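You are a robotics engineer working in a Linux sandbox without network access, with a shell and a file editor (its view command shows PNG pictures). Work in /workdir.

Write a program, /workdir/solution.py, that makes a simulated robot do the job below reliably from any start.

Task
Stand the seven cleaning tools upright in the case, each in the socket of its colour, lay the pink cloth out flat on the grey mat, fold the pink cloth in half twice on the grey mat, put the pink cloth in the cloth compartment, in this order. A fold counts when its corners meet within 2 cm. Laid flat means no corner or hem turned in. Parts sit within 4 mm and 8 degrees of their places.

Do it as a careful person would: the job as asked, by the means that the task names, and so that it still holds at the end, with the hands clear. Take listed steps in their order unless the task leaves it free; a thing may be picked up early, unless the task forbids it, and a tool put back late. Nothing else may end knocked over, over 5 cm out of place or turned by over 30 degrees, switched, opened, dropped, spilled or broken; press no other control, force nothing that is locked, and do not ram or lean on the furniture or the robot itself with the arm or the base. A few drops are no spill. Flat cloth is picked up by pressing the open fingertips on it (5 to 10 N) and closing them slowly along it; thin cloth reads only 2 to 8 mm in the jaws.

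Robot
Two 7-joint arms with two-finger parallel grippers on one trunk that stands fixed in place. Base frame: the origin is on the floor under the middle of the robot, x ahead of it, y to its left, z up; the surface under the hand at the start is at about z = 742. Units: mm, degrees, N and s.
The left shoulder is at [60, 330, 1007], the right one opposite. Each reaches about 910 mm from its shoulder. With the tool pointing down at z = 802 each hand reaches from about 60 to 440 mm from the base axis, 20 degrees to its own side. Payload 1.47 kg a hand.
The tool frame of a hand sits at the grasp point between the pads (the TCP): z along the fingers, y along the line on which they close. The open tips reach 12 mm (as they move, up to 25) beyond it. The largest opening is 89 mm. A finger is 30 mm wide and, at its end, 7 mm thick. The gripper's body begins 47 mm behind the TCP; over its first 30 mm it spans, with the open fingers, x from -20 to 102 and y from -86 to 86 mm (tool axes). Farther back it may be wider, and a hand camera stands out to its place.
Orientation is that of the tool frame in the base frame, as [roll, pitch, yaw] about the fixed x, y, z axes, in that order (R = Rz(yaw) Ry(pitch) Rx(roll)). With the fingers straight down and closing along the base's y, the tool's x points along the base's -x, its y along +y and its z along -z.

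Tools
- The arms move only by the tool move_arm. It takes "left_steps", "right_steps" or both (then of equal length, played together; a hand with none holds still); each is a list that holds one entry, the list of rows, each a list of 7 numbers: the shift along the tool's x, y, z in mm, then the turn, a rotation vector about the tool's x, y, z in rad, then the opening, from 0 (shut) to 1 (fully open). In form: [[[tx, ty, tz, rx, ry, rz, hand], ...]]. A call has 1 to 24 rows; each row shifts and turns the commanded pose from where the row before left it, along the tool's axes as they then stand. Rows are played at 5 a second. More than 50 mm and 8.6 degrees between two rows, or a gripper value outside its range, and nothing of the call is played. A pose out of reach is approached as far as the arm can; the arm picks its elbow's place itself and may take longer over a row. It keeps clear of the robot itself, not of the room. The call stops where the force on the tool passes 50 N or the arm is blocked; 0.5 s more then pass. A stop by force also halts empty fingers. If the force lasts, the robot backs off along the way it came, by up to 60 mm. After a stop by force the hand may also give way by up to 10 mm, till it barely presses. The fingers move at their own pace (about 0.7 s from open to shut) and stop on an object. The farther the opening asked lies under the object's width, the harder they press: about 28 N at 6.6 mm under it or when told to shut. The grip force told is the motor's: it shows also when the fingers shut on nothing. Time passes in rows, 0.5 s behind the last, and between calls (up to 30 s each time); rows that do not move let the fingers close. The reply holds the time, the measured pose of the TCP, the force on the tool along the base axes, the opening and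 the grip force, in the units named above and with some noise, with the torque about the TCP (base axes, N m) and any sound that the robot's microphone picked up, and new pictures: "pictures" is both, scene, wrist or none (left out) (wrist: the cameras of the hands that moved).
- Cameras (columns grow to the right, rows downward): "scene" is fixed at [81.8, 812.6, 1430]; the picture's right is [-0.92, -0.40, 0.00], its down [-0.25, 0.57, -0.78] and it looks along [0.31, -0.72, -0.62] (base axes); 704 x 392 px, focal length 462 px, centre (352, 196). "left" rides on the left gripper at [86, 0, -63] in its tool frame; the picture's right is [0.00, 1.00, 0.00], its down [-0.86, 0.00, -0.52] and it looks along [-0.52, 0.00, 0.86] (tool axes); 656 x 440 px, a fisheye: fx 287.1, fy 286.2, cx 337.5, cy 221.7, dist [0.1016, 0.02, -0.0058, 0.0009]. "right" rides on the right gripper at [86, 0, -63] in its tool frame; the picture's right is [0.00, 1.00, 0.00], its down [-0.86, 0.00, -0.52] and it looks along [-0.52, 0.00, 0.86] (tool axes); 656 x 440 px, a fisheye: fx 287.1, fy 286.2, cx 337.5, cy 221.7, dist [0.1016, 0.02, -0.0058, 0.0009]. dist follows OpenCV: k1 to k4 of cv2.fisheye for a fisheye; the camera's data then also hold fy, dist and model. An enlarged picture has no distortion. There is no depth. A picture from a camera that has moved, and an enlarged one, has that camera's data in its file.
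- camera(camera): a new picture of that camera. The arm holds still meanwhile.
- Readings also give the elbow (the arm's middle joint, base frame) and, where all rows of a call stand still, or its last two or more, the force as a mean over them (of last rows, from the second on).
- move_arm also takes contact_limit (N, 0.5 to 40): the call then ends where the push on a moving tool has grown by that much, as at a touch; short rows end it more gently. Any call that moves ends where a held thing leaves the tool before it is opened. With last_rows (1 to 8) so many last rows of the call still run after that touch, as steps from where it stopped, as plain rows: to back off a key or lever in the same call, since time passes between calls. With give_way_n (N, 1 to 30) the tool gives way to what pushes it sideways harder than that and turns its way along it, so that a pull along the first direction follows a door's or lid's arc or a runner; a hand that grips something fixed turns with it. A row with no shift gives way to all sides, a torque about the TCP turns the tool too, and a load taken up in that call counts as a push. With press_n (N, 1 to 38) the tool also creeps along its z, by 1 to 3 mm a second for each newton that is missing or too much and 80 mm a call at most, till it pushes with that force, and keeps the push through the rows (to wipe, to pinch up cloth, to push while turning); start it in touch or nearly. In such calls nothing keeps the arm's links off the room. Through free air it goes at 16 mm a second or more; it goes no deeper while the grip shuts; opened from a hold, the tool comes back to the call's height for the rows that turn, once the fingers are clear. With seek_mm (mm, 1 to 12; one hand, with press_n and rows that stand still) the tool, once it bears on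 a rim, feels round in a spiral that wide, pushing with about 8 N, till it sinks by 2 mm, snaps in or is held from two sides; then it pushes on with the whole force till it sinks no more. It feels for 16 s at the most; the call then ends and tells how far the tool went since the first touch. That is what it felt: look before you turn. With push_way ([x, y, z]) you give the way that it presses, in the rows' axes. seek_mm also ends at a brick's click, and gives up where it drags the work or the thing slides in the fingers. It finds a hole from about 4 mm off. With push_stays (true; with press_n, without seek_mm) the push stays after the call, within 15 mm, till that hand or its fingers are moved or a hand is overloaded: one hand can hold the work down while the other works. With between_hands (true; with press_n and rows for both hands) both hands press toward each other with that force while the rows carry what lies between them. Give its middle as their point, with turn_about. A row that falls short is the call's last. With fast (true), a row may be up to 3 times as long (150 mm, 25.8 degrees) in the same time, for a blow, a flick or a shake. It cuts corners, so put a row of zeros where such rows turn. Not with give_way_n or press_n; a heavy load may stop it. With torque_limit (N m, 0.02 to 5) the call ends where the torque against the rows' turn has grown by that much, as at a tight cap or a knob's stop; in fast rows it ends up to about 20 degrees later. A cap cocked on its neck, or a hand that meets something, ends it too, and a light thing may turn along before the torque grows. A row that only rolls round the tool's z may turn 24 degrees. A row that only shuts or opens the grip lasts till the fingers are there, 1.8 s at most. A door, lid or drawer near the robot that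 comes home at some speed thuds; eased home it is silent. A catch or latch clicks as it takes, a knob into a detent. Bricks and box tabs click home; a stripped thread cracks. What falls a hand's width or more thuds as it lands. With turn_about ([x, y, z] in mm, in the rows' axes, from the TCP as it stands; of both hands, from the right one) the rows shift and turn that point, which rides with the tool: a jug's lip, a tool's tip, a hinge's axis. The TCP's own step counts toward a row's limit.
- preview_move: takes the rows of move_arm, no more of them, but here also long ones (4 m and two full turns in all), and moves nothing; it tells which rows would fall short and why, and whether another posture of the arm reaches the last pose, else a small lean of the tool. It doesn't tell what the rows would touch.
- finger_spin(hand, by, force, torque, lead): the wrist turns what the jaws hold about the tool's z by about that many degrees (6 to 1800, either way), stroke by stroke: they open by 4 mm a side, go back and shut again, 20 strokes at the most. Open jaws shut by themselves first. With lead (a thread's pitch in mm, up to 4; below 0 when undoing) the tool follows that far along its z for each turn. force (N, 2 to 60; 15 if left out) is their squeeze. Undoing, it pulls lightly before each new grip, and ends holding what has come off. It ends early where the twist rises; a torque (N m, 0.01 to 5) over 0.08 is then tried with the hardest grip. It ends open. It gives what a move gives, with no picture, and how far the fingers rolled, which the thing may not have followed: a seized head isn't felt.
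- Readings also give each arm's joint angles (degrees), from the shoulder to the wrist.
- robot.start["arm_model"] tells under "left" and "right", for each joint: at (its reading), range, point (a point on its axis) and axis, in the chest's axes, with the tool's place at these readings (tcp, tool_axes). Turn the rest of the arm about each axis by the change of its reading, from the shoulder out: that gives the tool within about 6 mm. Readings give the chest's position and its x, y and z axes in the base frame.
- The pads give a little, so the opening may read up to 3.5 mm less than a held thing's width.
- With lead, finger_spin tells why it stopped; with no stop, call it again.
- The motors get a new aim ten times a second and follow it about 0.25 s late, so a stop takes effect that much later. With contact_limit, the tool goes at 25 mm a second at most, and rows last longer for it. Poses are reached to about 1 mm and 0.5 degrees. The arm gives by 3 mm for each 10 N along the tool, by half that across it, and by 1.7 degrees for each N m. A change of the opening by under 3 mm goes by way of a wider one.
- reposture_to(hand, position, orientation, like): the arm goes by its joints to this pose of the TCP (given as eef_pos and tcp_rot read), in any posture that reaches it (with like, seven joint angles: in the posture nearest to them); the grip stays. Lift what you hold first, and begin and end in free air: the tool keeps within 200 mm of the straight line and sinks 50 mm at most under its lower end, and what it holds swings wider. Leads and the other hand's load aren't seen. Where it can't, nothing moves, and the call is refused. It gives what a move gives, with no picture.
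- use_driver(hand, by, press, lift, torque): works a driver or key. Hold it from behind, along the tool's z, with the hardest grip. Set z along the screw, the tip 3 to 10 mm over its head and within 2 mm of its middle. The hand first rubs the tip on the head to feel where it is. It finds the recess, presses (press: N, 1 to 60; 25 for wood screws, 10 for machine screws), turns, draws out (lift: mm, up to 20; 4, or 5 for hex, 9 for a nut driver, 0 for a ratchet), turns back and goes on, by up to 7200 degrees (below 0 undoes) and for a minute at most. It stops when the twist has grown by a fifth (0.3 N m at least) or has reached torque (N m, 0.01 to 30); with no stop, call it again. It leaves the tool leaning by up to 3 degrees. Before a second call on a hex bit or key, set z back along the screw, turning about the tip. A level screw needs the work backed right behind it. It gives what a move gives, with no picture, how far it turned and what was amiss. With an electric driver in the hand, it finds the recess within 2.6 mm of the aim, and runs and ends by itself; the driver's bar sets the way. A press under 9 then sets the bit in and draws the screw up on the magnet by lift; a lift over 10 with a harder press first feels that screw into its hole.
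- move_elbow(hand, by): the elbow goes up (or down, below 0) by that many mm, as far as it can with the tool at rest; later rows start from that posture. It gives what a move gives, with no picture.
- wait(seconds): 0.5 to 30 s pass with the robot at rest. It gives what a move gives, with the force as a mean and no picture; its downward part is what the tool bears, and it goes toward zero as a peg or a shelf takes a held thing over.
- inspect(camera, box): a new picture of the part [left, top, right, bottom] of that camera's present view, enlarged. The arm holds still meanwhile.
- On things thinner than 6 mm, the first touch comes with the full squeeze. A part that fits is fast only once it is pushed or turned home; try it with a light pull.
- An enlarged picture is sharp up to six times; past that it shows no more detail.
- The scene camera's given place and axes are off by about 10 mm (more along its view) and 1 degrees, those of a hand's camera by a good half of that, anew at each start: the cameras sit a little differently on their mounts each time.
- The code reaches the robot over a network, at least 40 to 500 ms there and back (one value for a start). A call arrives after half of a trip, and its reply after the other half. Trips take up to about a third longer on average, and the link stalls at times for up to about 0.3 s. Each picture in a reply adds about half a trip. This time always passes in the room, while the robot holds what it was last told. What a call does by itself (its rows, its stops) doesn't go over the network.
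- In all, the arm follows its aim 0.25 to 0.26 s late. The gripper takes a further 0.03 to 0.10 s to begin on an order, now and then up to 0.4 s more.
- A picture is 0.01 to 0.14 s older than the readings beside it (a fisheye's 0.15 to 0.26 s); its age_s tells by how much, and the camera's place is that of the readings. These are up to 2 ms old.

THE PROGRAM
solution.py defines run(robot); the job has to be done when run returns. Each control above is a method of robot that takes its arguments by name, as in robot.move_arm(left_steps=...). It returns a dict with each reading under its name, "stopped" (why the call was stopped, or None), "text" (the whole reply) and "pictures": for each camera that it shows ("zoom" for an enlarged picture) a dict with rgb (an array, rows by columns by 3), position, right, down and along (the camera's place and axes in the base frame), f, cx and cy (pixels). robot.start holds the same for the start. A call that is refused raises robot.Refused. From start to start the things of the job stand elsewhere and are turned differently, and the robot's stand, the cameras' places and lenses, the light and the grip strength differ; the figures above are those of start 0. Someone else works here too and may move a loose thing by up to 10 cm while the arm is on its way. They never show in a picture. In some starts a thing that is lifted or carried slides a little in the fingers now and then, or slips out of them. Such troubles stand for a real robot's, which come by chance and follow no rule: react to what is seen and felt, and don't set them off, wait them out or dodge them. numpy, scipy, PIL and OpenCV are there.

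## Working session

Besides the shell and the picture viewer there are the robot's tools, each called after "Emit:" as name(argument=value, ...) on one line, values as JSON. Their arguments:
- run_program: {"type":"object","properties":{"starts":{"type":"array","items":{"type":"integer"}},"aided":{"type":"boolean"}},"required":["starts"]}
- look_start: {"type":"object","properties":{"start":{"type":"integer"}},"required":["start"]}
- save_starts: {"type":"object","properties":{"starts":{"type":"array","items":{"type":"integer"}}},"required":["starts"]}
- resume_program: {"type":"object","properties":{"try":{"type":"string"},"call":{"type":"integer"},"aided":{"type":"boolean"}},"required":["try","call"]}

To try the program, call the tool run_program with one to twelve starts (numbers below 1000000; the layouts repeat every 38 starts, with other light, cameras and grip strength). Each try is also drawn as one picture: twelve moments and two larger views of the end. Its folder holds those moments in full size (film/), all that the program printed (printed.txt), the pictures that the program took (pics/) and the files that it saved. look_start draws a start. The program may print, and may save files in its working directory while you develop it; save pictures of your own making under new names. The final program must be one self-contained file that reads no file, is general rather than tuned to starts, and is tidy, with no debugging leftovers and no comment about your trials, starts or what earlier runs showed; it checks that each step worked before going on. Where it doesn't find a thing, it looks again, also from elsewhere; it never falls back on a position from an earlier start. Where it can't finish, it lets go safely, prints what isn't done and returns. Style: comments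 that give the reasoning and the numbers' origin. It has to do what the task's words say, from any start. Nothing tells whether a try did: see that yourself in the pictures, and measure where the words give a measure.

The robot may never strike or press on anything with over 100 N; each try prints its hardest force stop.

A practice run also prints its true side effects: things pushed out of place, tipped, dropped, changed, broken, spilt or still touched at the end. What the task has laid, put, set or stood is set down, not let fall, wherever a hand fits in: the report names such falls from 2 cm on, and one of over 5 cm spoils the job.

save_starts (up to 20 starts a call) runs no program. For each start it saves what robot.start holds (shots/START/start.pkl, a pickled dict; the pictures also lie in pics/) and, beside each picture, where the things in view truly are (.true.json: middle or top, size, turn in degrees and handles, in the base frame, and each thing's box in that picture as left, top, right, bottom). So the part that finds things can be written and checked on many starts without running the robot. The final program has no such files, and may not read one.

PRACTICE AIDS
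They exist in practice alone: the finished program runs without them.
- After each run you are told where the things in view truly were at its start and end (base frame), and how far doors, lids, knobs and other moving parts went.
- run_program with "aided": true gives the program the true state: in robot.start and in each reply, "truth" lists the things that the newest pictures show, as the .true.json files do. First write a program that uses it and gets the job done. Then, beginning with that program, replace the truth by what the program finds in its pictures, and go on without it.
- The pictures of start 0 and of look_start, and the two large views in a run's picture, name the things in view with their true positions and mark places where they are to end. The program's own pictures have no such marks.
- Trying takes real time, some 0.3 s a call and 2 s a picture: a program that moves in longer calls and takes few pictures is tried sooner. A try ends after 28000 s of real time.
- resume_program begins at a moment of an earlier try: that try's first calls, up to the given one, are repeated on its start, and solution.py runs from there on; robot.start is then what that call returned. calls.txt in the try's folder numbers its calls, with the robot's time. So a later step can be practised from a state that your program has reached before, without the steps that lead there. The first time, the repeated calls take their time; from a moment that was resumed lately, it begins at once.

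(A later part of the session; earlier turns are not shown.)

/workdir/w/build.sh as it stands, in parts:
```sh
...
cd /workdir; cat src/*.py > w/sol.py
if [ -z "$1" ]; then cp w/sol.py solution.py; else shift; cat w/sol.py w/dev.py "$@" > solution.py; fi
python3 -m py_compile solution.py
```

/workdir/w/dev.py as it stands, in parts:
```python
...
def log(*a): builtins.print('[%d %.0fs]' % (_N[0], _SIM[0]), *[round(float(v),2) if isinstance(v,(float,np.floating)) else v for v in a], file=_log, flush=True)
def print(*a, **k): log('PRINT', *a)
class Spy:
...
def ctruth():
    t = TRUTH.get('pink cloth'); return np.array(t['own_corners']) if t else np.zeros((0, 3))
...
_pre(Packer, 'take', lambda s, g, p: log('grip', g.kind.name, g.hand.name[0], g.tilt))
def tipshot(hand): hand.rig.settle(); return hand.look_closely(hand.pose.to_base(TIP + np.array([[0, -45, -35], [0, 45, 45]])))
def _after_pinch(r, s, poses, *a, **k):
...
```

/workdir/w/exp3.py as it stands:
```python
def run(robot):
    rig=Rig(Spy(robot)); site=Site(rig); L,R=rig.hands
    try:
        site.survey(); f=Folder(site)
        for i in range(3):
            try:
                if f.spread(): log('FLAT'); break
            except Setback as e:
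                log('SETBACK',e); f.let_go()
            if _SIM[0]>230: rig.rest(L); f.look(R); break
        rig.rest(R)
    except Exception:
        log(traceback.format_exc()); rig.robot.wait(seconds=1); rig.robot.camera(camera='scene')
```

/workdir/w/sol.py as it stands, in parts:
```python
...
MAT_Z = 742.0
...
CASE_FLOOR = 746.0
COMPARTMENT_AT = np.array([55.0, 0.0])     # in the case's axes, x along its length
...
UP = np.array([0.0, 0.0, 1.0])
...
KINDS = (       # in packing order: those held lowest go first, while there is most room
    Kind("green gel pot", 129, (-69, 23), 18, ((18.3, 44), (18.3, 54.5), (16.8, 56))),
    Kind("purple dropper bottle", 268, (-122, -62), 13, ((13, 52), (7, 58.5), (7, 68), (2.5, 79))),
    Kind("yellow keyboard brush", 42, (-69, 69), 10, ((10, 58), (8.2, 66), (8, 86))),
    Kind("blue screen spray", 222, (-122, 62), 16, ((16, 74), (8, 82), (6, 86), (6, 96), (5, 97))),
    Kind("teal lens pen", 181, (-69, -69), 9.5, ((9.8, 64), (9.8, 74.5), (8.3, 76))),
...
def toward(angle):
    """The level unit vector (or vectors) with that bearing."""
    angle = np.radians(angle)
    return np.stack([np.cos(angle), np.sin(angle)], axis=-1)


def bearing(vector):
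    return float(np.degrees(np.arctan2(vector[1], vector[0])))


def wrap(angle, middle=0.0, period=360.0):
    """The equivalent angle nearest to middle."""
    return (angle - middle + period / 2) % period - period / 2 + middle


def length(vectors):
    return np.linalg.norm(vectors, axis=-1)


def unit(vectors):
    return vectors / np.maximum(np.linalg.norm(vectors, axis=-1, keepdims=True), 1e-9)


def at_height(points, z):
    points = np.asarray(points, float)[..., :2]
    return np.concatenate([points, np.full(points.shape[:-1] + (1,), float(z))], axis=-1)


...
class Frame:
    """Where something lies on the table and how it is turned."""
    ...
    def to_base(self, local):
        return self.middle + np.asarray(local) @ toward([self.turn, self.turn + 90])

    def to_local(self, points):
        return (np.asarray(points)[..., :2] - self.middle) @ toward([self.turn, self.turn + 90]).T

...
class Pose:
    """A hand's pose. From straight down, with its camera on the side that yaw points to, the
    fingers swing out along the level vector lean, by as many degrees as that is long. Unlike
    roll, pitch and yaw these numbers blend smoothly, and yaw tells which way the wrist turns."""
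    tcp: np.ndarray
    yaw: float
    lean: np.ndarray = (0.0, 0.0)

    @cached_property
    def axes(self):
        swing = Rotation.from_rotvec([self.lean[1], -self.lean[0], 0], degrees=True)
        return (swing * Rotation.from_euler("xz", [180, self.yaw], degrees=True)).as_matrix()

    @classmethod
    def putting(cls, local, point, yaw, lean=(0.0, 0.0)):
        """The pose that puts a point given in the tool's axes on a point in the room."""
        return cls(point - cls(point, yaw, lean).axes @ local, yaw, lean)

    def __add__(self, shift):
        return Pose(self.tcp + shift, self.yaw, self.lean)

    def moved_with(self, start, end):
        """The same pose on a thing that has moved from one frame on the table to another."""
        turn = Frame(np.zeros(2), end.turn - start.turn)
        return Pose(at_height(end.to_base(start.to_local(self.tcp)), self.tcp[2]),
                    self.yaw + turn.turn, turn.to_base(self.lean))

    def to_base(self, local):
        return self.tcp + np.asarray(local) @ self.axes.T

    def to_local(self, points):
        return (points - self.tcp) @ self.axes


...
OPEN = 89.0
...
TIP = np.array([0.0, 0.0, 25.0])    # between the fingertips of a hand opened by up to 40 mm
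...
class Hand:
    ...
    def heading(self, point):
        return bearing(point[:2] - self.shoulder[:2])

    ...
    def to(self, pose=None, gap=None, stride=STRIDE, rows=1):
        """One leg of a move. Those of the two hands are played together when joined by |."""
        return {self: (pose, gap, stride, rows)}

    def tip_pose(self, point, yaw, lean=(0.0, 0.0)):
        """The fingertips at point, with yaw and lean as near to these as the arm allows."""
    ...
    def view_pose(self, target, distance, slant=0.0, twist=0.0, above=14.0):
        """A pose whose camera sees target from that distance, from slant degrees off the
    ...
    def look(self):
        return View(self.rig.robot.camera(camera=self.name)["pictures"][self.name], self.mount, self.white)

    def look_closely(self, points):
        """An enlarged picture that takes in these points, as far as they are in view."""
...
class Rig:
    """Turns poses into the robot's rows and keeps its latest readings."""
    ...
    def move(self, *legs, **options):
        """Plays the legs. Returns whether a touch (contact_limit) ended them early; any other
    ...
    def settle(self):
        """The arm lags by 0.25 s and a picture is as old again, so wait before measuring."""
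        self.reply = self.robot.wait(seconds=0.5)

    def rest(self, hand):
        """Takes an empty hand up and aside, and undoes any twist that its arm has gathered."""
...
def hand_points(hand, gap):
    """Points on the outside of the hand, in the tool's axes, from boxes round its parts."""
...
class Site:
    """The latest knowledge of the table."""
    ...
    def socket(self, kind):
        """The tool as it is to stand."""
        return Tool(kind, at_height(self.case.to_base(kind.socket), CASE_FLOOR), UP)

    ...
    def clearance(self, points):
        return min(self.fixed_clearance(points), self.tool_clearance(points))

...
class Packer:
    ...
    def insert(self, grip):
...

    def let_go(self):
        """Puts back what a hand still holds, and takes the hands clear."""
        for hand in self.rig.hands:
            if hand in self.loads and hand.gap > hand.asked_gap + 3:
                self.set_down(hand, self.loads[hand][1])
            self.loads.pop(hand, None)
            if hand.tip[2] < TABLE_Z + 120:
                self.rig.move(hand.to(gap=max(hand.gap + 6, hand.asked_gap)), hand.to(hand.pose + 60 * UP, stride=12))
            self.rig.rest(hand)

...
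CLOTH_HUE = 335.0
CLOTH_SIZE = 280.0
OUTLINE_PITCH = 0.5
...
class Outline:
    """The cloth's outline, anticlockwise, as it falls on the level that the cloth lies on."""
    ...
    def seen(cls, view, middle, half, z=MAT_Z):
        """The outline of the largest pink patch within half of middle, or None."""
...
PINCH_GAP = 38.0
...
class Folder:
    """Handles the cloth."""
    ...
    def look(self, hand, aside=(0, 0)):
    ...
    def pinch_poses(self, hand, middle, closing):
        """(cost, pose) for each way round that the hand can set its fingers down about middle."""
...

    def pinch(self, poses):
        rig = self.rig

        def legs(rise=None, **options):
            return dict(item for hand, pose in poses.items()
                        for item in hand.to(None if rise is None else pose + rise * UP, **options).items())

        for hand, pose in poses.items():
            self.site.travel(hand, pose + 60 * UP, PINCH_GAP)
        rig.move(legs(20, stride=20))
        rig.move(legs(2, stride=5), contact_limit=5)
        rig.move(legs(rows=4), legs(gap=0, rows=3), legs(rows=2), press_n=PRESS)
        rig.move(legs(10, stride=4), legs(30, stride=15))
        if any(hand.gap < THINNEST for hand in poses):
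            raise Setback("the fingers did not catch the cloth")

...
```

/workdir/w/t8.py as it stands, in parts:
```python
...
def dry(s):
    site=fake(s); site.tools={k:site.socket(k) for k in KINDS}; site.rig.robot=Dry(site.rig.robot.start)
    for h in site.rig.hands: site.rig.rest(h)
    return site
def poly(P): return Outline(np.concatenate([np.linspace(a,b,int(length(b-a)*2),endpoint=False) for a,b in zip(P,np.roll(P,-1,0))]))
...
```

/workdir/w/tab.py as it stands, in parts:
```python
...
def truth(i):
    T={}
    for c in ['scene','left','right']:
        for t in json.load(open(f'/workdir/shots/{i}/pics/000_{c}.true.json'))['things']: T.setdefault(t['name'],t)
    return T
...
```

View /workdir/w/a.png

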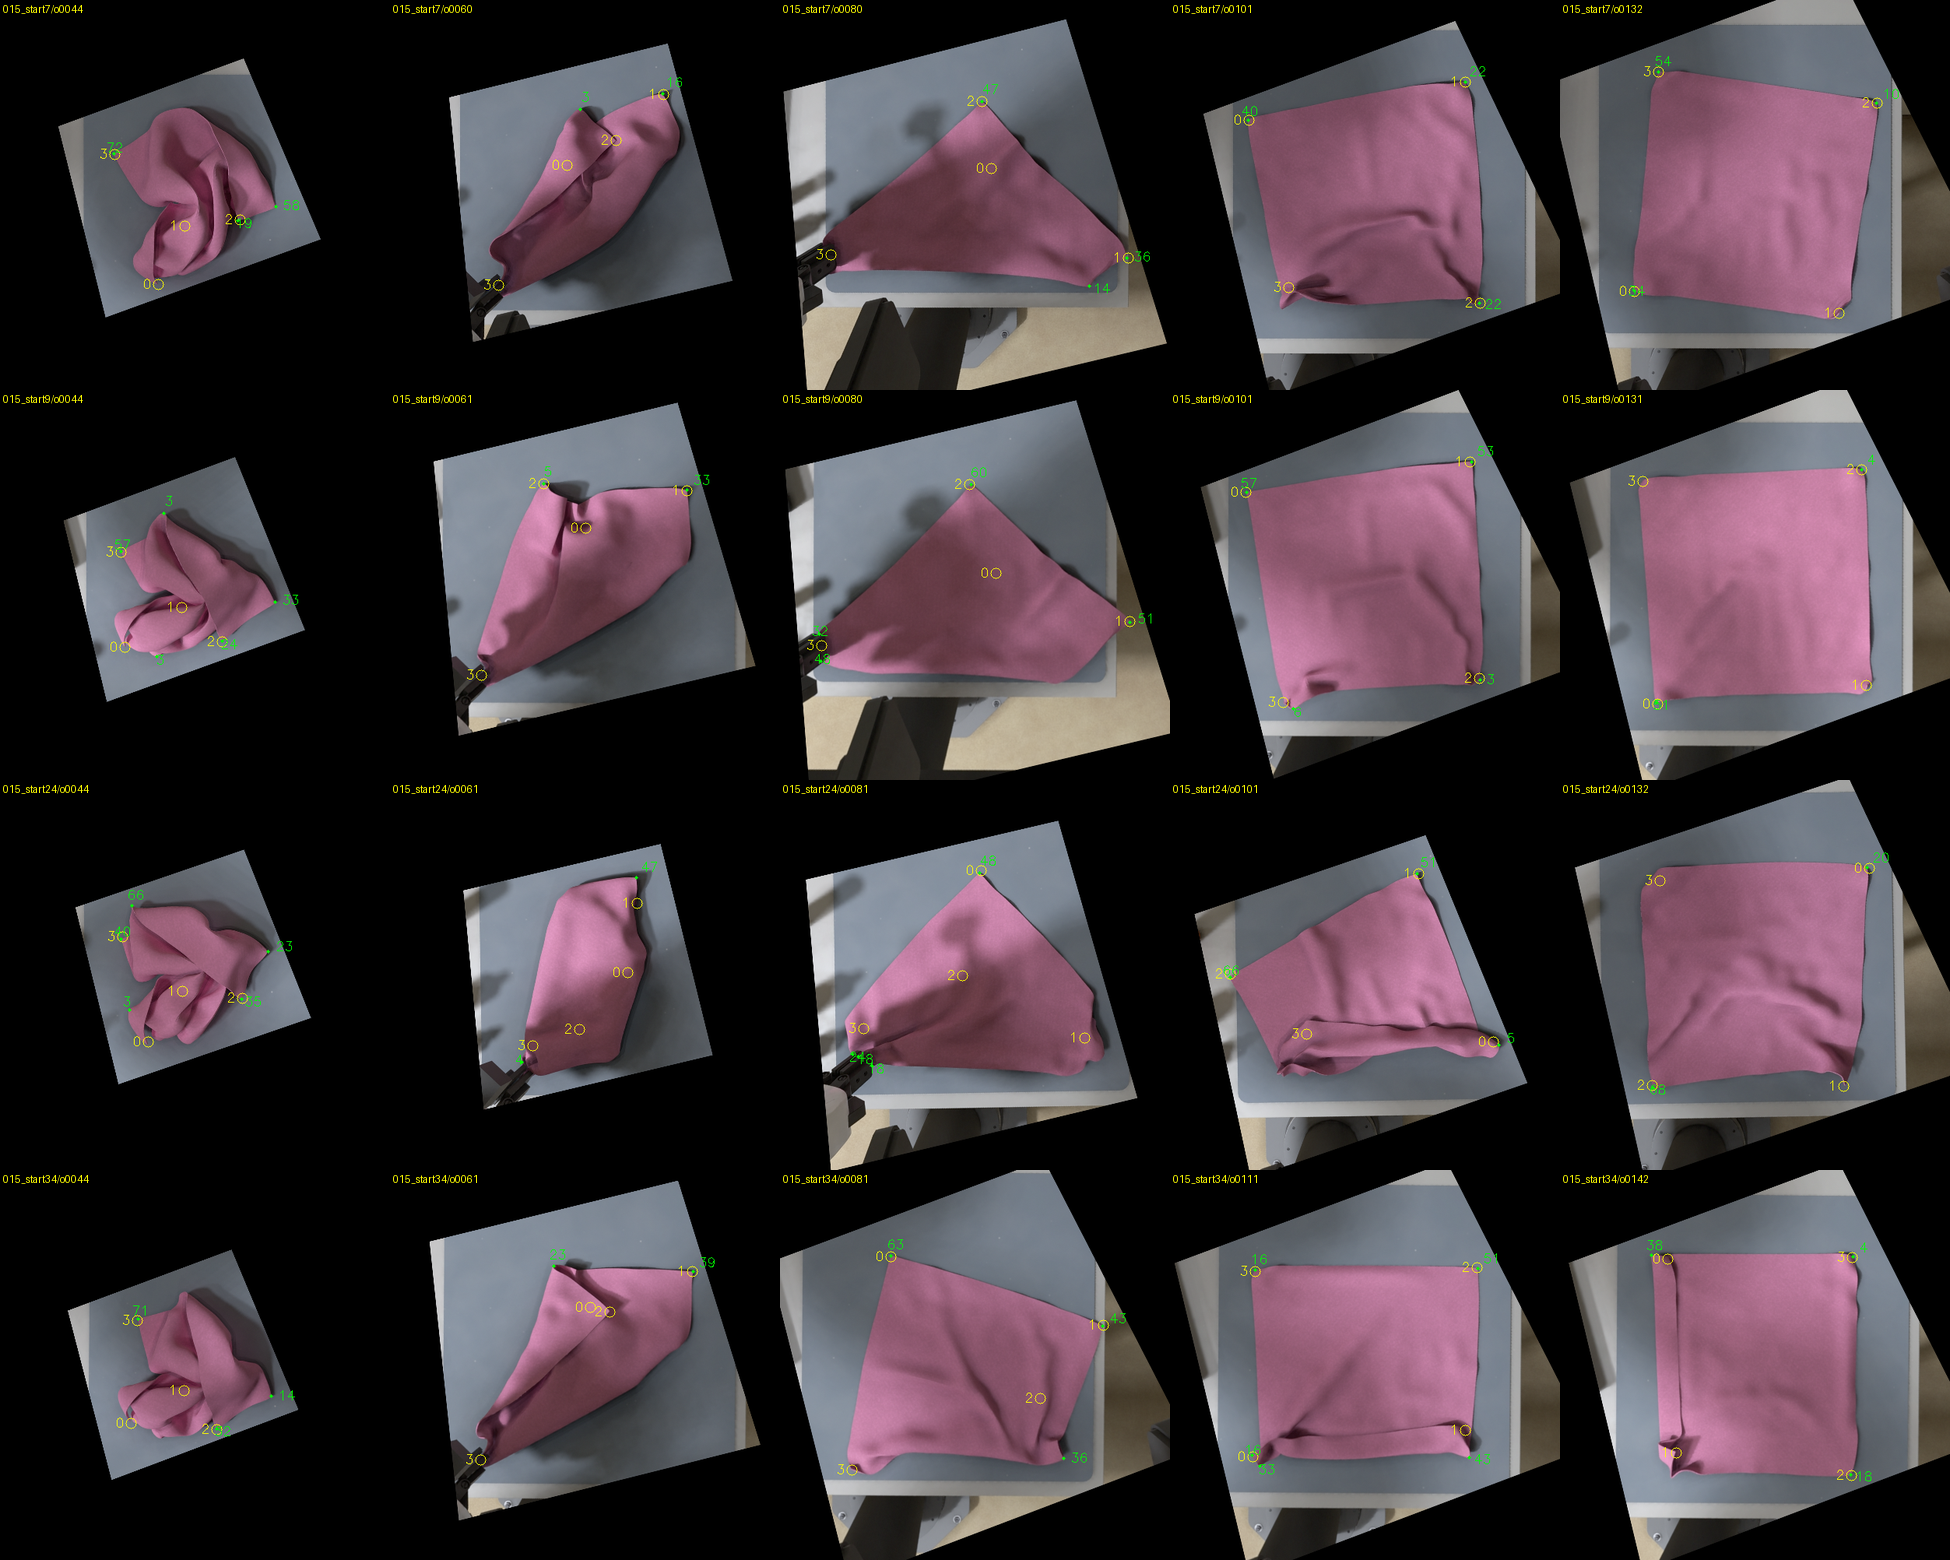

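```bash
cd /workdir; sed -n '/\[101 /,$p' runs/015_start7/log.txt | cut -c1-215 | sed -E 's/J\[[^]]*\]//g; s/ +/ /g'; python3 w/mont.py 6 320 runs/015_start7/pics/{053,068,088,110,119}_zoom.png runs/015_start9/pics/110_zoom.png runs/015_start24/pics/{110,119}_zoom.png runs/015_start34/pics/{090,099,121}_zoom.png runs/015_start1/pics/053_zoom.png
```

```text
[101 215s] outline area 0.86 open 0.87 top 776.0 truth [[639, 6, 743], [686, -260, 743], [417, -276, 752], [436, -46, 754]]
[101 215s] anchor left -1.59 [632.4 -3.4 742. ] [ 0. -0.] -0.19
[102 220s] . e_arm 8 2r R [ 360.9 -498.3 1031.4] F[ 0. -0.2 -0.4] g88.6/0 
[103 222s] . e_arm 1 1r L [ 364.4 499.8 1033.8] F[ 0.1 0.2 -0.5] g88.4/0 
[104 226s] . e_arm 16 2r L [629.8 -3.8 828.3] F[0.1 0. 0.2] g37.5/0 
[105 228s] . e_arm 3 1r L [630.5 -4.7 787.3] F[ 0.5 -0.5 1. ] g37.5/0 
[106 230s] . e_arm 4 {'contact_limit': 5} 2r L [633.4 -4.2 767.9] F[-0.5 0.4 0.5] g38.1/0 stopped in row 4 (left hand): the force on the tool changed by as much as was asked; the
[107 238s] . e_arm 9 {'press_n': 7.0} 14r L [632.9 -8.1 768.3] F[-1.4 -3.7 7.8] g3.5/5 
[108 240s] . e_arm 5 4r L [633.6 0.2 790.8] F[-0.3 -0.2 0.3] g2.4/3 
[110 241s] pinched left 2.4 nearest corner (tool axes from tip) [-1.9 -0.5 -0.5]
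[111 244s] . e_arm 4 3r L [624.9 9.5 784.3] F[-0.1 -0.2 0.2] g2.4/3 
[112 246s] . e_arm 1 3r R [ 360.9 -499. 1031.6] F[ 0.6 -0.2 -0.5] g88.6/0 
[113 249s] . e_arm 13 6r R [ 672.2 -253.7 827.5] F[-0.3 0. -0.5] g38.0/0 
[114 251s] . e_arm 3 2r R [ 676.7 -253.4 788.7] F[-0.4 0.1 0.5] g38.0/0 
[115 252s] . e_arm 4 {'contact_limit': 5} 3r R [ 673.3 -252.4 768. ] F[-0.5 -0.3 1.3] g38.0/1 
[116 256s] . e_arm 9 {'press_n': 7.0} 7r R [ 673.3 -250. 768.1] F[-3.4 2.2 6.7] g2.2/22 
[117 258s] . e_arm 5 4r R [ 673.9 -257. 794. ] F[-0.3 0.9 -0.4] g2.2/22 
[119 259s] pinched right 2.2 nearest corner (tool axes from tip) [23.4 0.2 -0.3]
[120 261s] . elbow 0 3r R [ 673.9 -257. 793.6] F[0.6 2.2 0.2] g2.2/22 
[121 265s] . e_arm 13 9r L [ 588.4 -24.8 1066.8] F[-0.3 -4.3 -0.8] g2.9/4 R [ 591.2 -281.5 1064.7] F[ 0.6 4.5 -0.1] g2.2/22 
[122 266s] . e_arm 24 {'contact_limit': 2} 3r L [ 586.8 -23.1 1067.3] F[ 0.5 -4.6 0. ] g2.6/3 R [ 590.6 -283.1 1065. ] F[0. 4.2 0. ] g1.8/22 stopped in ro
[122 266s] taut 259.73 234.69 [2.6, 1.8]
[123 269s] . e_arm 9 6r L [ 754.3 -21.7 1040. ] F[ 0.1 -2.9 -0.1] g2.6/3 R [ 754.2 -281.1 1043.9] F[ 0.4 2.6 -0.1] g1.8/22 
[124 273s] . e_arm 17 9r L [423. -31. 780.4] F[ 0.3 -1.3 0.7] g2.6/3 R [ 421.7 -282.4 780.8] F[0.3 3. 0.2] g1.8/21 
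[125 276s] . e_arm 3 4r L [422.7 -31.5 780.7] F[-0.3 -0.3 0.2] g39.3/0 R [ 421.7 -282.7 780.5] F[ 0.6 -0.1 0.1] g40.3/0 
[126 278s] . e_arm 7 3r L [396.4 -17.2 911.1] F[-0.8 0. -0.1] g39.3/0 R [ 398. -295.7 908.3] F[ 0.4 0.4 -0.2] g40.3/0 
[127 279s] . e_arm 1 0r L [397.7 -17.7 949. ] F[-0.2 -0.1 0.1] g39.3/0 
[128 282s] . e_arm 11 2r L [ 360.8 501. 1027.3] F[ 1.4 -0.7 -0.9] g89.0/0 
[129 284s] . e_arm 5 1r R [ 495.7 -177.7 1077.9] F[-0.8 0.7 -0.3] g88.6/0 
[132 286s] outline area 0.95 open 0.97 top 759.0 truth [[422, -18, 743], [401, -266, 759], [654, -317, 743], [692, -48, 743]]
[133 289s] . elbow 0 1r R [ 495.5 -178.5 1077.2] F[-0.2 0.5 0.1] g88.6/0 
[134 292s] . e_arm 8 1r R [ 360.7 -501.3 1026.7] F[-0.1 -0.6 0.4] g88.6/0 Traceback (most recent call last):
  File "/workdir/w/mont.py", line 24, in <module>
    mont([f for s in sys.argv[3:] for f in expand(s)],'w/a.png',int(sys.argv[1]),int(sys.argv[2]))
    ~~~~^^^^^^^^^^^^^^^^^^^^^^^^^^^^^^^^^^^^^^^^^^^^^^^^^^^^^^^^^^^^^^^^^^^^^^^^^^^^^^^^^^^^^^^^^^
  File "/workdir/w/mont.py", line 5, in mont
    ims=[Image.open(f).convert('RGB') for f in files]
         ~~~~~~~~~~^^^
    fp = builtins.open(filename, "rb")
FileNotFoundError: [Errno 2] No such file or directory: 'runs/015_start7/pics/053_zoom.png'
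```

View /workdir/w/a.png

```text
The path /workdir/w/a.png does not exist. Please provide a valid path.
```

```bash
cd /workdir; grep -h "contact_limit': 2" runs/015_start{7,9,34}/log.txt | sed -E 's/J\[[^]]*\]//g; s/ +/ /g; s/ [LR] \[[^]]*\]//g' | cut -c1-190; cat > w/z.sh <<'E'
#!/bin/bash
# z.sh run regex -> zoom picture files taken at the log lines that match
for d in runs/$1; do grep -E "$2" $d/log.txt | sed -E 's/^\[([0-9]+) .*/\1/' | while read n; do for k in $n $((n+1)) $((n-1)); do f=$(printf "$d/pics/%03d_zoom.png" $k); [ -f $f ] && { echo $f; break; }; done; done; done
E
chmod +x w/z.sh; ls runs/015_start7/pics/*.png | xargs -n1 basename | tr '\n' ' '; tail -3 runs/015_start7/calls.txt | cut -c1-200
```

```text
[70 149s] . e_arm 24 {'contact_limit': 2} 9r F[-0.4 -1.9 -1.2] g2.9/5 F[-0.7 1.5 0.8] g2.7/9 stopped in row 15 (left hand): the force on the tool changed by as much as was asked; the command
[90 194s] . e_arm 24 {'contact_limit': 2} 3r F[-0.3 -3. 0.8] g2.9/6 F[ 0. 3.6 -0.1] g2.5/5 stopped in row 3 (right hand): the force on the tool changed by as much as was asked; the commanded
[122 266s] . e_arm 24 {'contact_limit': 2} 3r F[ 0.5 -4.6 0. ] g2.6/3 F[0. 4.2 0. ] g1.8/22 stopped in row 4 (left hand): the force on the tool changed by as much as was asked; the commanded
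[71 137s] . e_arm 24 {'contact_limit': 2} 9r F[-0.8 -2.3 -0.1] g1.4/28 F[ 0.8 1.8 -0.6] g2.7/28 stopped in row 13 (right hand): the force on the tool changed by as much as was asked; the com
[90 174s] . e_arm 24 {'contact_limit': 2} 5r F[ 0.3 -3.6 0.3] g2.0/28 F[-0.3 4.6 -0.3] g1.6/28 stopped in row 3 (left hand): the force on the tool changed by as much as was asked; the comman
[121 237s] . e_arm 24 {'contact_limit': 2} 3r F[ 0.5 -2.6 0. ] g1.7/28 F[-0.2 2.8 -0.4] g1.1/28 stopped in row 3 (left hand): the force on the tool changed by as much as was asked; the comma
[71 140s] . e_arm 24 {'contact_limit': 2} 5r F[-0.4 -2.1 0.4] g2.7/3 F[-0.4 1.6 -0.6] g2.3/28 stopped in row 6 (left hand): the force on the tool changed by as much as was asked; the command
[101 211s] . e_arm 24 {'contact_limit': 2} 3r F[ 0.3 -2.2 -0.6] g1.9/28 F[-0.7 2.2 -0.3] g1.7/28 stopped in row 3 (left hand): the force on the tool changed by as much as was asked; the comm
[132 284s] . e_arm 24 {'contact_limit': 2} 3r F[ 0.8 -1.6 0.6] g2.1/28 F[0.1 1.3 0.2] g1.7/28 stopped in row 5 (right hand): the force on the tool changed by as much as was asked; the comman
000_left.png 000_right.png 000_scene.png 006_left.png 010_left.png 011_zoom.png 015_zoom.png 019_zoom.png 023_zoom.png 028_zoom.png 033_right.png 034_zoom.png 038_zoom.png 042_zoom.png 046_zoom.png 050_right.png 055_right.png 057_zoom.png 069_zoom.png 077_right.png 078_zoom.png 088_zoom.png 102_right.png 103_zoom.png 113_zoom.png 127_right.png 128_zoom.png 139_zoom.png 149_zoom.png 163_right.png 164_zoom.png 132 286.9 s inspect
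133 288.7 s move_elbow
134 292.0 s move_arm
```

```bash
cd /workdir; rm w/z.sh; python3 w/mont.py 5 390 runs/015_start7/pics/{069,088,113,139,149}_zoom.png; cp w/a.png w/b.png;  python3 w/mont.py 2 800 015_start7:zoom:-1, 015_start9:zoom:-1,
```

```text
(no output)
```

View /workdir/w/b.png

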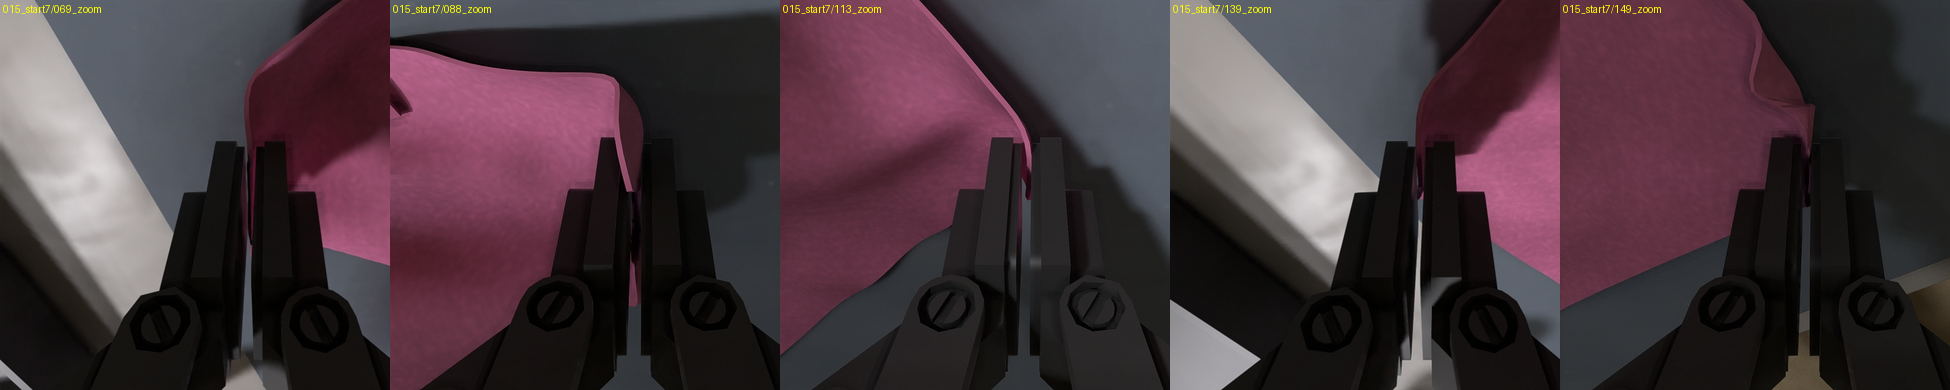

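View /workdir/w/a.png

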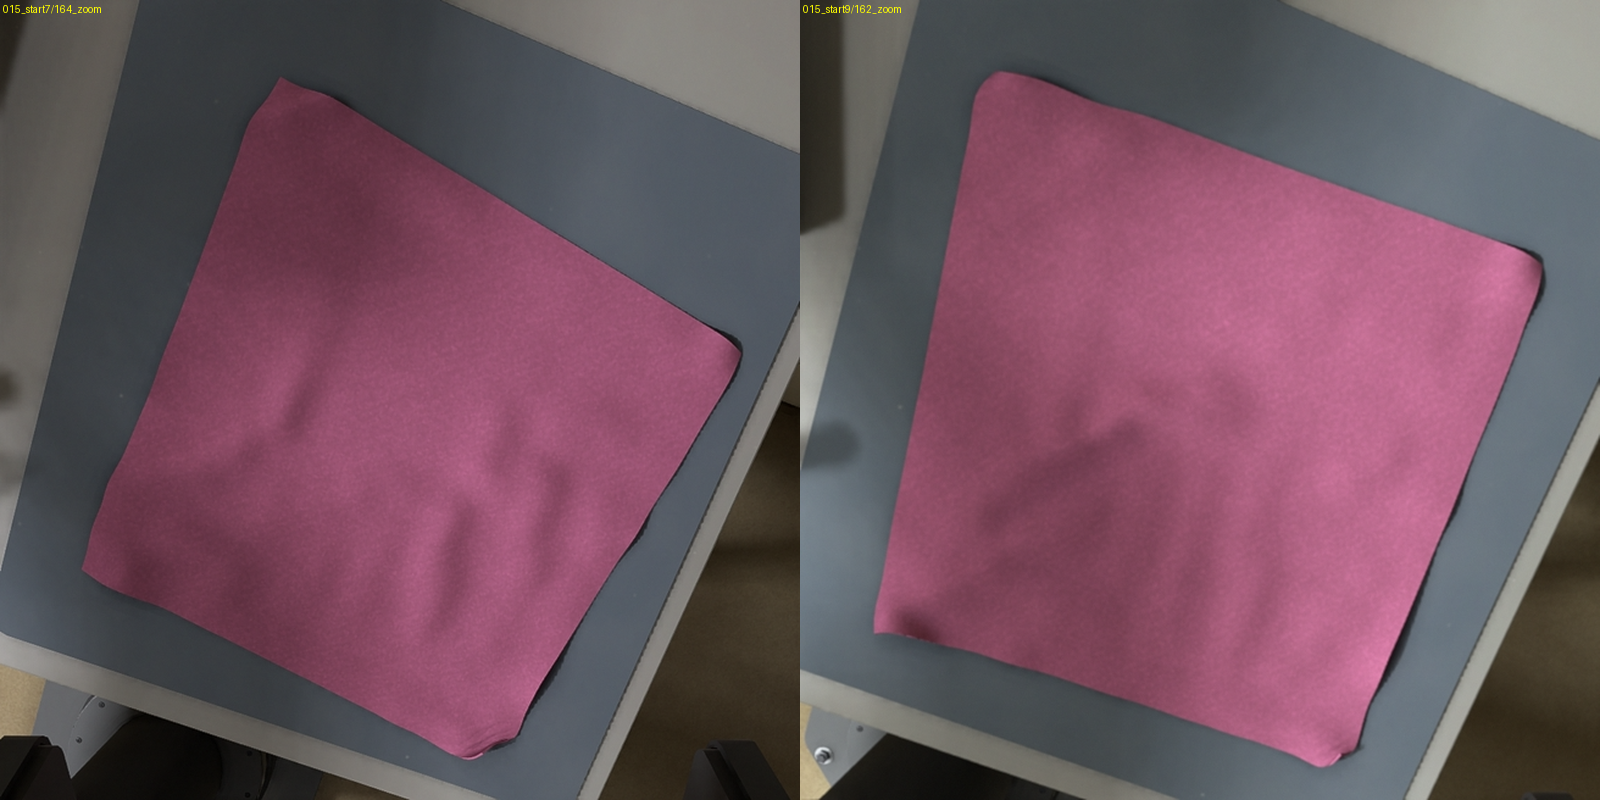

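```bash
cd /workdir; grep -h -B3 "did not catch" runs/015_start{6,27}/log.txt | sed -E 's/J\[[^]]*\]//g; s/ +/ /g' | cut -c1-120; python3 w/mont.py 7 280 runs/015_start{1,6,27,22,4}/o*.png
```

```text
[86 182s] . e_arm 6 {'contact_limit': 5} 4r L [539.9 79.1 791.8] F[-1. -0.9 2.8] g39.0/0 stopped in row 3 (left hand): t
[87 186s] . e_arm 9 {'press_n': 7.0} 8r L [538.5 80.4 780. ] F[ 0.1 -0.3 0.2] g0.0/17 
[88 187s] . e_arm 3 1r L [537.3 79.6 796.8] F[ 0.2 -0.5 0.9] g0.0/16 
[88 187s] SETBACK the fingers did not catch the cloth
--
[109 234s] . e_arm 4 {'contact_limit': 5} 4r L [538.2 81.1 769.6] F[-0.4 -0.2 -0.5] g37.8/0 
[110 242s] . e_arm 9 {'press_n': 7.0} 16r L [537.6 77.2 767.9] F[-3.3 -1.5 8. ] g0.9/2 
[111 244s] . e_arm 5 4r L [537.3 84.6 792.7] F[ 0. -0.1 0.2] g0.0/0 
[111 244s] SETBACK the fingers did not catch the cloth
--
[87 186s] . e_arm 4 {'contact_limit': 5} 2r L [672.7 -28.1 770.3] F[-0.3 0.1 0.3] g38.4/0 
[88 189s] . e_arm 9 {'press_n': 7.0} 9r L [672.1 -32.4 769.7] F[-4.6 -1.2 8. ] g0.0/23 
[89 191s] . e_arm 5 5r L [672.1 -24.8 793.5] F[ 0.1 0.7 -0.7] g0.0/23 
[89 191s] SETBACK the fingers did not catch the cloth
--
[110 236s] . e_arm 4 {'contact_limit': 5} 2r L [682.3 -21.3 771.4] F[-0.4 1.2 0.4] g38.0/0 
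[111 239s] . e_arm 9 {'press_n': 7.0} 6r L [681.9 -26.8 769.7] F[-5. -1.5 8.1] g0.0/21 
[112 242s] . e_arm 5 4r L [682.6 -17.6 794.4] F[-0.1 -1.7 -0.7] g0.0/21 
[112 242s] SETBACK the fingers did not catch the cloth
```

View /workdir/w/a.png

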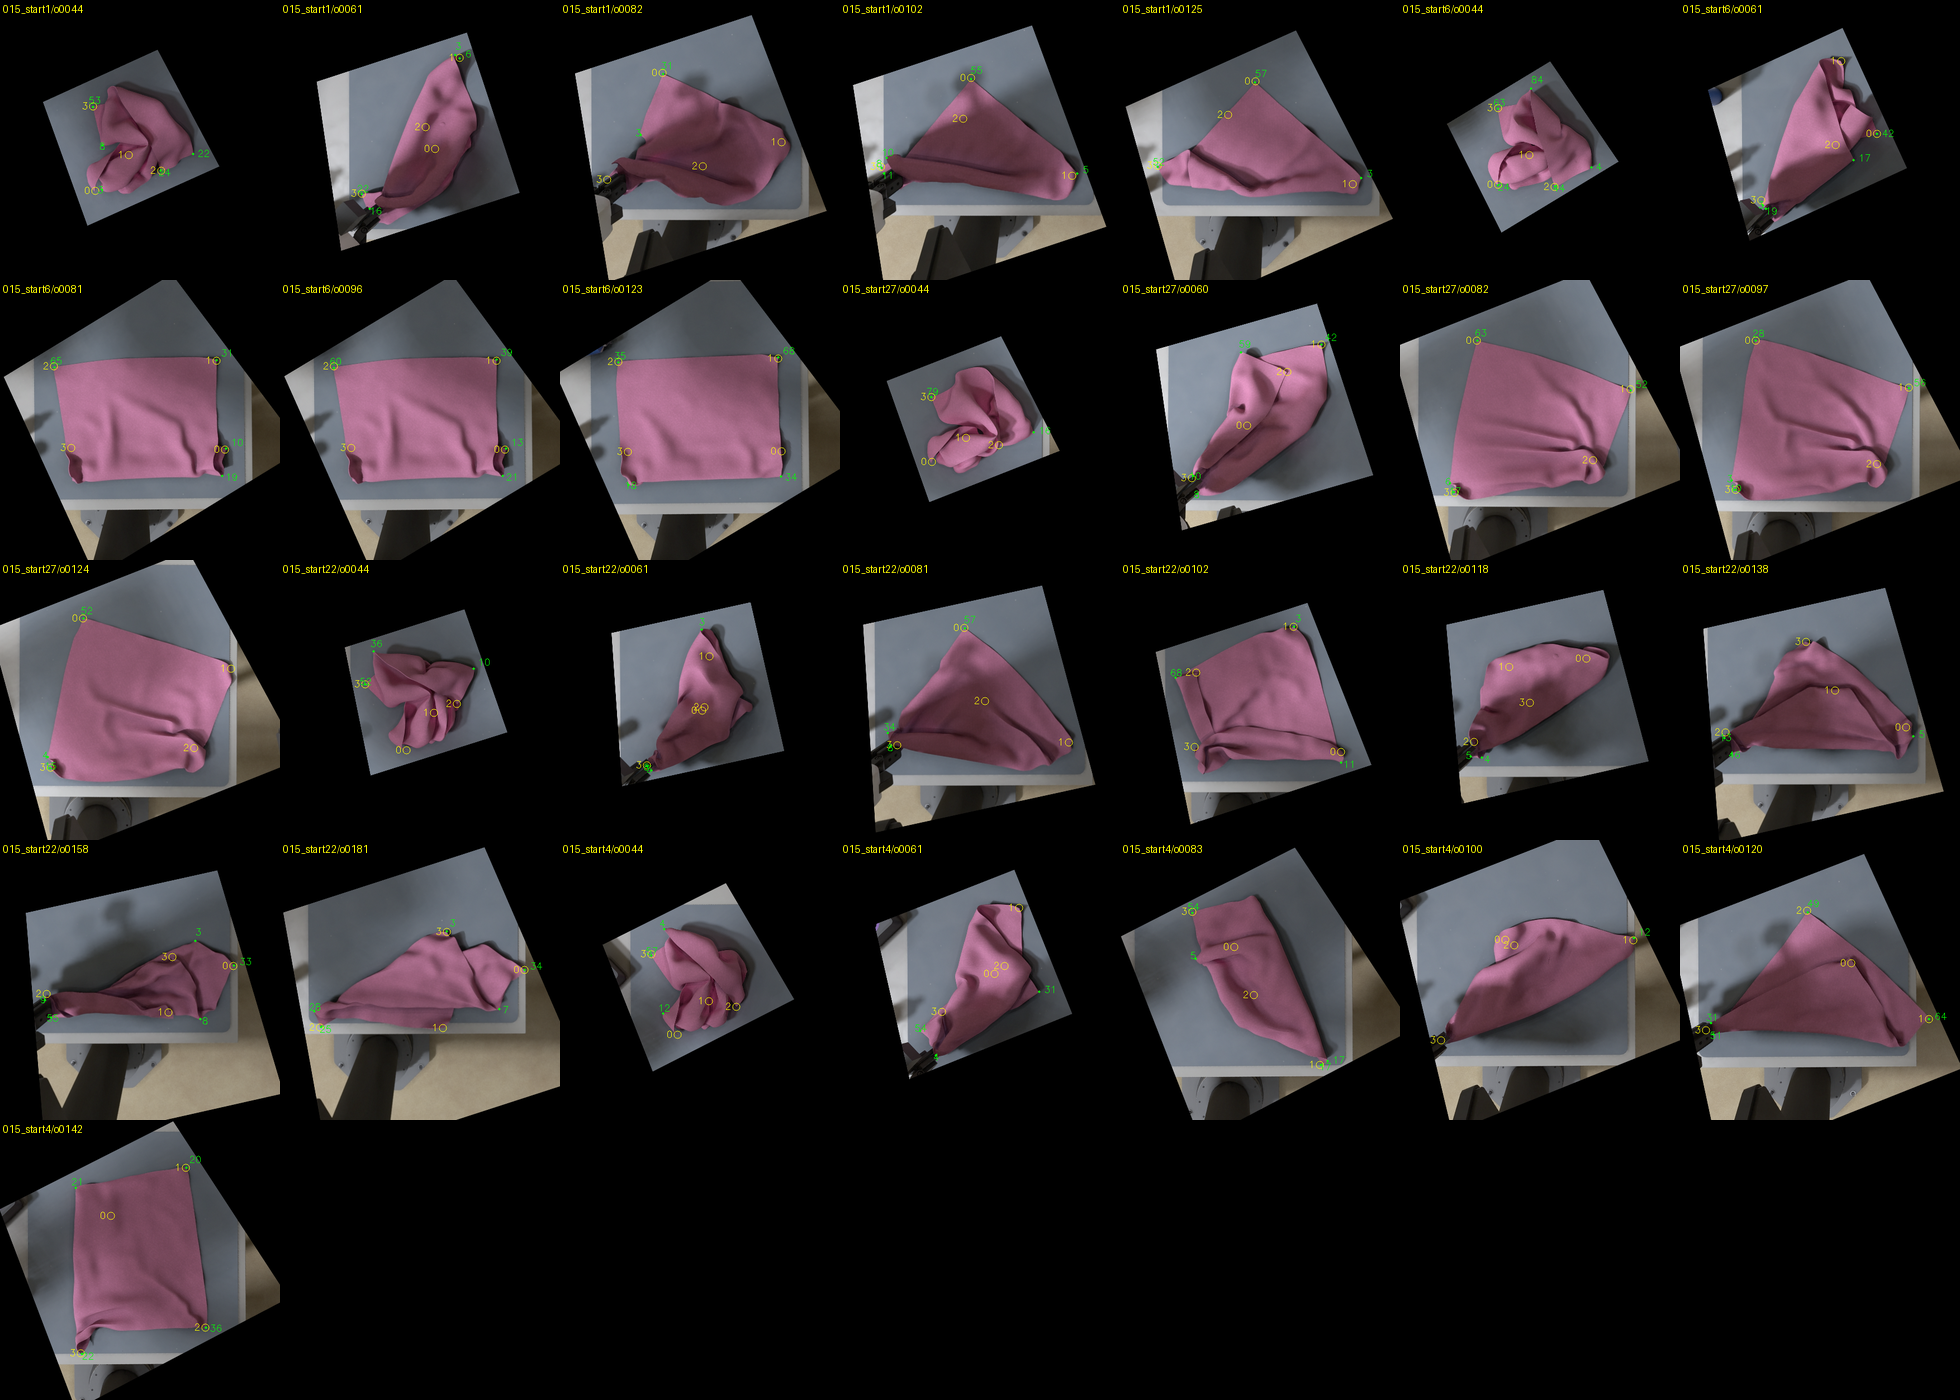

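```bash
cd /workdir
python3 - <<'E'
s=open('src/50_clothsee.py').read()
s=s.replace("CLOTH_SIZE = 280.0","CLOTH_SIZE = 270.0")
s=s.rstrip('\n')+'''

    @cached_property
    def quad(self):
        """The four corners in which lines along the sides of a flat or folded cloth meet:
        near right, far right, far left and near left."""
        box = cv2.boxPoints(cv2.minAreaRect(self.points.astype(np.float32)))
        quad = box[np.argsort([bearing(point - box.mean(axis=0)) for point in box])].astype(float)
        for _ in range(2):
            normals, distances = [], []
            for start, end in zip(quad, np.roll(quad, -1, axis=0)):
                side = Frame((start + end) / 2, bearing(end - start))
                along, inward = side.to_local(self.points).T
                near = (np.abs(along) < 0.4 * length(end - start)) & (inward < side.to_local(self.middle)[1] / 2)
                slope, offset = np.polyfit(along[near], inward[near], 1) if near.sum() > 20 else (0, 0)
                normals.append(toward(side.turn + np.degrees(np.arctan(slope)) + 90))
                distances.append(normals[-1] @ side.to_base((0, offset)))
            quad = np.array([np.linalg.solve([normals[k - 1], normals[k]], [distances[k - 1], distances[k]])
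                             for k in range(4)])
        return quad


'''
open('src/50_clothsee.py','w').write(s)

s=open('src/60_cloth.py').read()
s=s.replace("def pinch(self, poses):","def pinch(self, poses, gap=PINCH_GAP):").replace("pose + 60 * UP, PINCH_GAP)","pose + 60 * UP, gap)")
s=s.replace('''    def let_go(self):
        rig = self.rig
        for hand in sorted''','''    def fold_once(self, outline, depth=7, gap=30):
        rig, quad = self.rig, outline.quad
        ends = {rig.left: quad[[3, 2]], rig.right: quad[[0, 1]]}
        way = bearing(quad[1] + quad[2] - quad[0] - quad[3])
        poses = {}
        for hand, (start, end) in ends.items():
            closing = way - 45 * hand.side
            poses[hand] = min(self.pinch_poses(hand, start + depth * toward(closing), closing), key=lambda option: option[0])[1]
        self.pinch(poses, gap)

        def legs(share, height, **options):
            leg = {}
            for hand, (start, end) in ends.items():
                point = start + share * (end - start) + 7 * toward(way - 90 * hand.side) + (5 - 8 * share) * toward(way)
                leg |= hand.to(hand.tip_pose(at_height(point, MAT_Z + height), poses[hand].yaw + 45 * hand.side * min(1, 2 * share)), **options)
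            return leg

        rig.move(*(legs(share, height, stride=22) for share, height in ((0.1, 55), (0.3, 95), (0.5, 108), (0.7, 85), (0.9, 38))),
                 legs(1, 10, stride=10))
        log('held', ctruth().tolist(), [h.tip for h in rig.hands])
        rig.move(legs(1, 10, gap=30, rows=3))
        rig.move(legs(1.1, 20, stride=10), legs(1.1, 100))

    def fold_again(self, outline, depth=10, gap=36):
        rig, quad, hand = self.rig, outline.quad, self.rig.right
        start, end = quad[:2].mean(axis=0), quad[2:].mean(axis=0)
        way = bearing(end - start)
        pose = min(self.pinch_poses(hand, start + depth * toward(way), way), key=lambda option: option[0])[1]
        self.pinch({hand: pose}, gap)

        def leg(share, height, **options):
            point = start + share * (end - start) + (5 - 10 * share) * toward(way)
            return hand.to(hand.tip_pose(at_height(point, MAT_Z + height), pose.yaw, -25 * min(share, 1) * toward(way)), **options)

        rig.move(*(leg(share, height, stride=22) for share, height in ((0.1, 55), (0.3, 95), (0.5, 108))))
        rig.robot.camera(camera='left')
        rig.move(*(leg(share, height, stride=22) for share, height in ((0.7, 85), (0.9, 42))), leg(1, 16, stride=10))
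        tipshot(hand); log('held', ctruth().tolist(), hand.tip)
        rig.move(leg(1, 16, gap=30, rows=3))
        rig.move(leg(1.1, 26, stride=10), leg(1.1, 110))

    def stow(self, outline, depth=10, gap=36):
        rig, site, quad, hand = self.rig, self.site, outline.quad, self.rig.left
        start, end = quad[2:].mean(axis=0), quad[:2].mean(axis=0)
        way, size = bearing(end - start), length(end - start)
        pose = min(self.pinch_poses(hand, start + depth * toward(way), way), key=lambda option: option[0])[1]
        middle = site.case.to_base(COMPARTMENT_AT)
        options = []
        for trail in site.case.turn + np.arange(0, 360, 90):
            yaw = pose.yaw + trail - way
            path = [hand.tip_pose(at_height(middle + along * toward(trail), CASE_FLOOR + height), yaw)
                    for along, height in ((size / 2, size + 30), (size / 2, size), (size / 2 - 30, size - 20), (15 - size / 2, 30), (5 - size / 2, 14))]
            room = min(site.clearance(pose.to_base(hand_points(hand, 30))) for pose in path)
            options.append((min(room, 8) - length(path[-1].lean) / 20 - abs(wrap(yaw - hand.heading(middle))) / 60, trail, path))
        log('stow', [o[:2] for o in options])
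        _, trail, path = max(options, key=lambda option: option[0])
        rig.rest(rig.right)
        self.pinch({hand: pose}, gap)
        rig.move(hand.to(hand.tip_pose(at_height((start + end) / 2, MAT_Z + size), pose.yaw), stride=20),
                 hand.to(hand.tip_pose(at_height((start + end) / 2, 1040), pose.yaw), stride=25))
        rig.robot.camera(camera='right')
        rig.move(hand.to(hand.tip_pose(at_height(path[0].to_base(TIP), 1040), path[0].yaw), stride=25), hand.to(path[0], stride=25), hand.to(rows=3))
        rig.move(*(hand.to(pose, stride=15) for pose in path[1:]))
        rig.move(hand.to(gap=30, rows=3))
        rig.move(hand.to(hand.pose + 40 * UP, stride=10), hand.to(hand.pose + 130 * UP))

    def let_go(self):
        rig = self.rig
        for hand in sorted''')
open('src/60_cloth.py','w').write(s)
s=open('w/dev.py').read()
s=s.replace("def tipshot(hand): hand.rig.settle(); return hand.look_closely(hand.pose.to_base(TIP + np.array([[0, -45, -35], [0, 45, 45]])))",
"def shot(v, tag='t'): cv2.imwrite('%s%04d.png' % (tag, _N[0]), np.asarray(v.picture['rgb'])[..., ::-1])\ndef tipshot(hand): hand.rig.settle(); shot(hand.look_closely(hand.pose.to_base(TIP + np.array([[0, -55, -30], [30, 75, 45]]))))")
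open('w/dev.py','w').write(s)
E
cat > w/exp4.py <<'E'
def resumed(robot, mounts, mat, case):
    rig=Rig(Spy(robot)); site=Site(rig)
    for h,m in zip(rig.hands,mounts): h.mount=np.array(m)
    site.mat=Frame(np.array(mat,float),0); site.case=Frame(np.array(case[:2],float),case[2]); site.tools={k:site.socket(k) for k in KINDS}
    return site
def run(robot):
    site=resumed(robot,*CFG); rig=site.rig; L,R=rig.hands; f=Folder(site)
    try:
        o=f.look(R); q=o.quad; log('quad',q.tolist())
        u=unit(q[2]-q[0]); yaw=bearing(u)-90
        at=lambda d,h,**k: R.to(Pose.putting(TIP,at_height(q[0]+d*u,MAT_Z+h),yaw),**k)
        rig.move(at(32,50,gap=4),at(28,7,stride=15),at(9,4,stride=6)); tipshot(R); log('stroked',ctruth().tolist())
        rig.move(R.to(rows=5),press_n=4); rig.move(at(5,50,stride=15)); tipshot(R); log('pressed',ctruth().tolist())
        o=f.look(R); f.fold_once(o); rig.rest(L)
        o=f.look(R); log('quad',o.quad.tolist()); f.fold_again(o)
        o=f.look(R); log('quad',o.quad.tolist()); f.stow(o)
        m=at_height(site.case.to_base(COMPARTMENT_AT),CASE_FLOOR); rig.move(L.to(L.view_pose(m,330),OPEN)); rig.settle(); Outline.seen(L.look(),m,160)
    except Exception:
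        log(traceback.format_exc()); rig.robot.wait(seconds=1); rig.robot.camera(camera='scene')
E
cat > w/mkcfg.py <<'E'
"""mkcfg.py RUN_startS -> w/cfg.py with the mounts, mat and case of that run (for resume experiments)"""
import sys,re; sys.path.insert(0,'/workdir/w'); from tab import truth
r=sys.argv[1]; T=truth(int(r.split('start')[1])%38); C=T['black kit case']
m=[eval(x) for x in re.findall(r'\] mount (\[[^]]*\])',open(f'/workdir/runs/{r}/log.txt').read())][:2]
open('/workdir/w/cfg.py','w').write('CFG=%r\n'%((m,T.get('grey mat',{'top':[660,-255]})['top'][:2],C['centre'][:2]+[C['yaw']]),))
E
python3 w/mkcfg.py 015_start7; cat w/cfg.py; w/build.sh dev w/cfg.py w/exp4.py; cd w; python3 - <<'E'
from t8 import *
import sol; sol.log=print; sol.ctruth=lambda:np.zeros(0); sol.tipshot=lambda h:0
for s in (7,):
    site=dry(s); f=Folder(site); M=site.mat.to_base
    R=lambda a,b,c,d: poly(M([(a,c),(b,c),(b,d),(a,d)]))
    print(R(-135,135,-135,135).quad); f.fold_once(R(-135,135,-135,135)); f.fold_again(R(0,135,-135,135)); f.stow(R(0,135,0,135))
E
```

```text
CFG=([[4.54, 6.58, 8.82, -0.1, 0.39, -0.55], [1.63, 9.32, -6.6, 0.14, 0.82, -0.37]], [560.0, -155.0], [618.0, 244.0, -94.0])
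[[ 425. -290.]
 [ 695. -290.]
 [ 695.  -20.]
 [ 425.  -20.]]
held [] [array([691.99995476, -26.99960417, 751.9999836 ]), array([ 691.9999993 , -283.00014654,  751.999997  ])]
held [] [627.50003024 -25.00009973 757.99990966]
stow [(np.float64(1.8289619832298722), np.float64(-94.0)), (np.float64(3.428961983229895), np.float64(-4.0)), (np.float64(-1.8302125044349378), np.float64(86.0)), (np.float64(3.7710380167701505), np.float64(176.0))]
```

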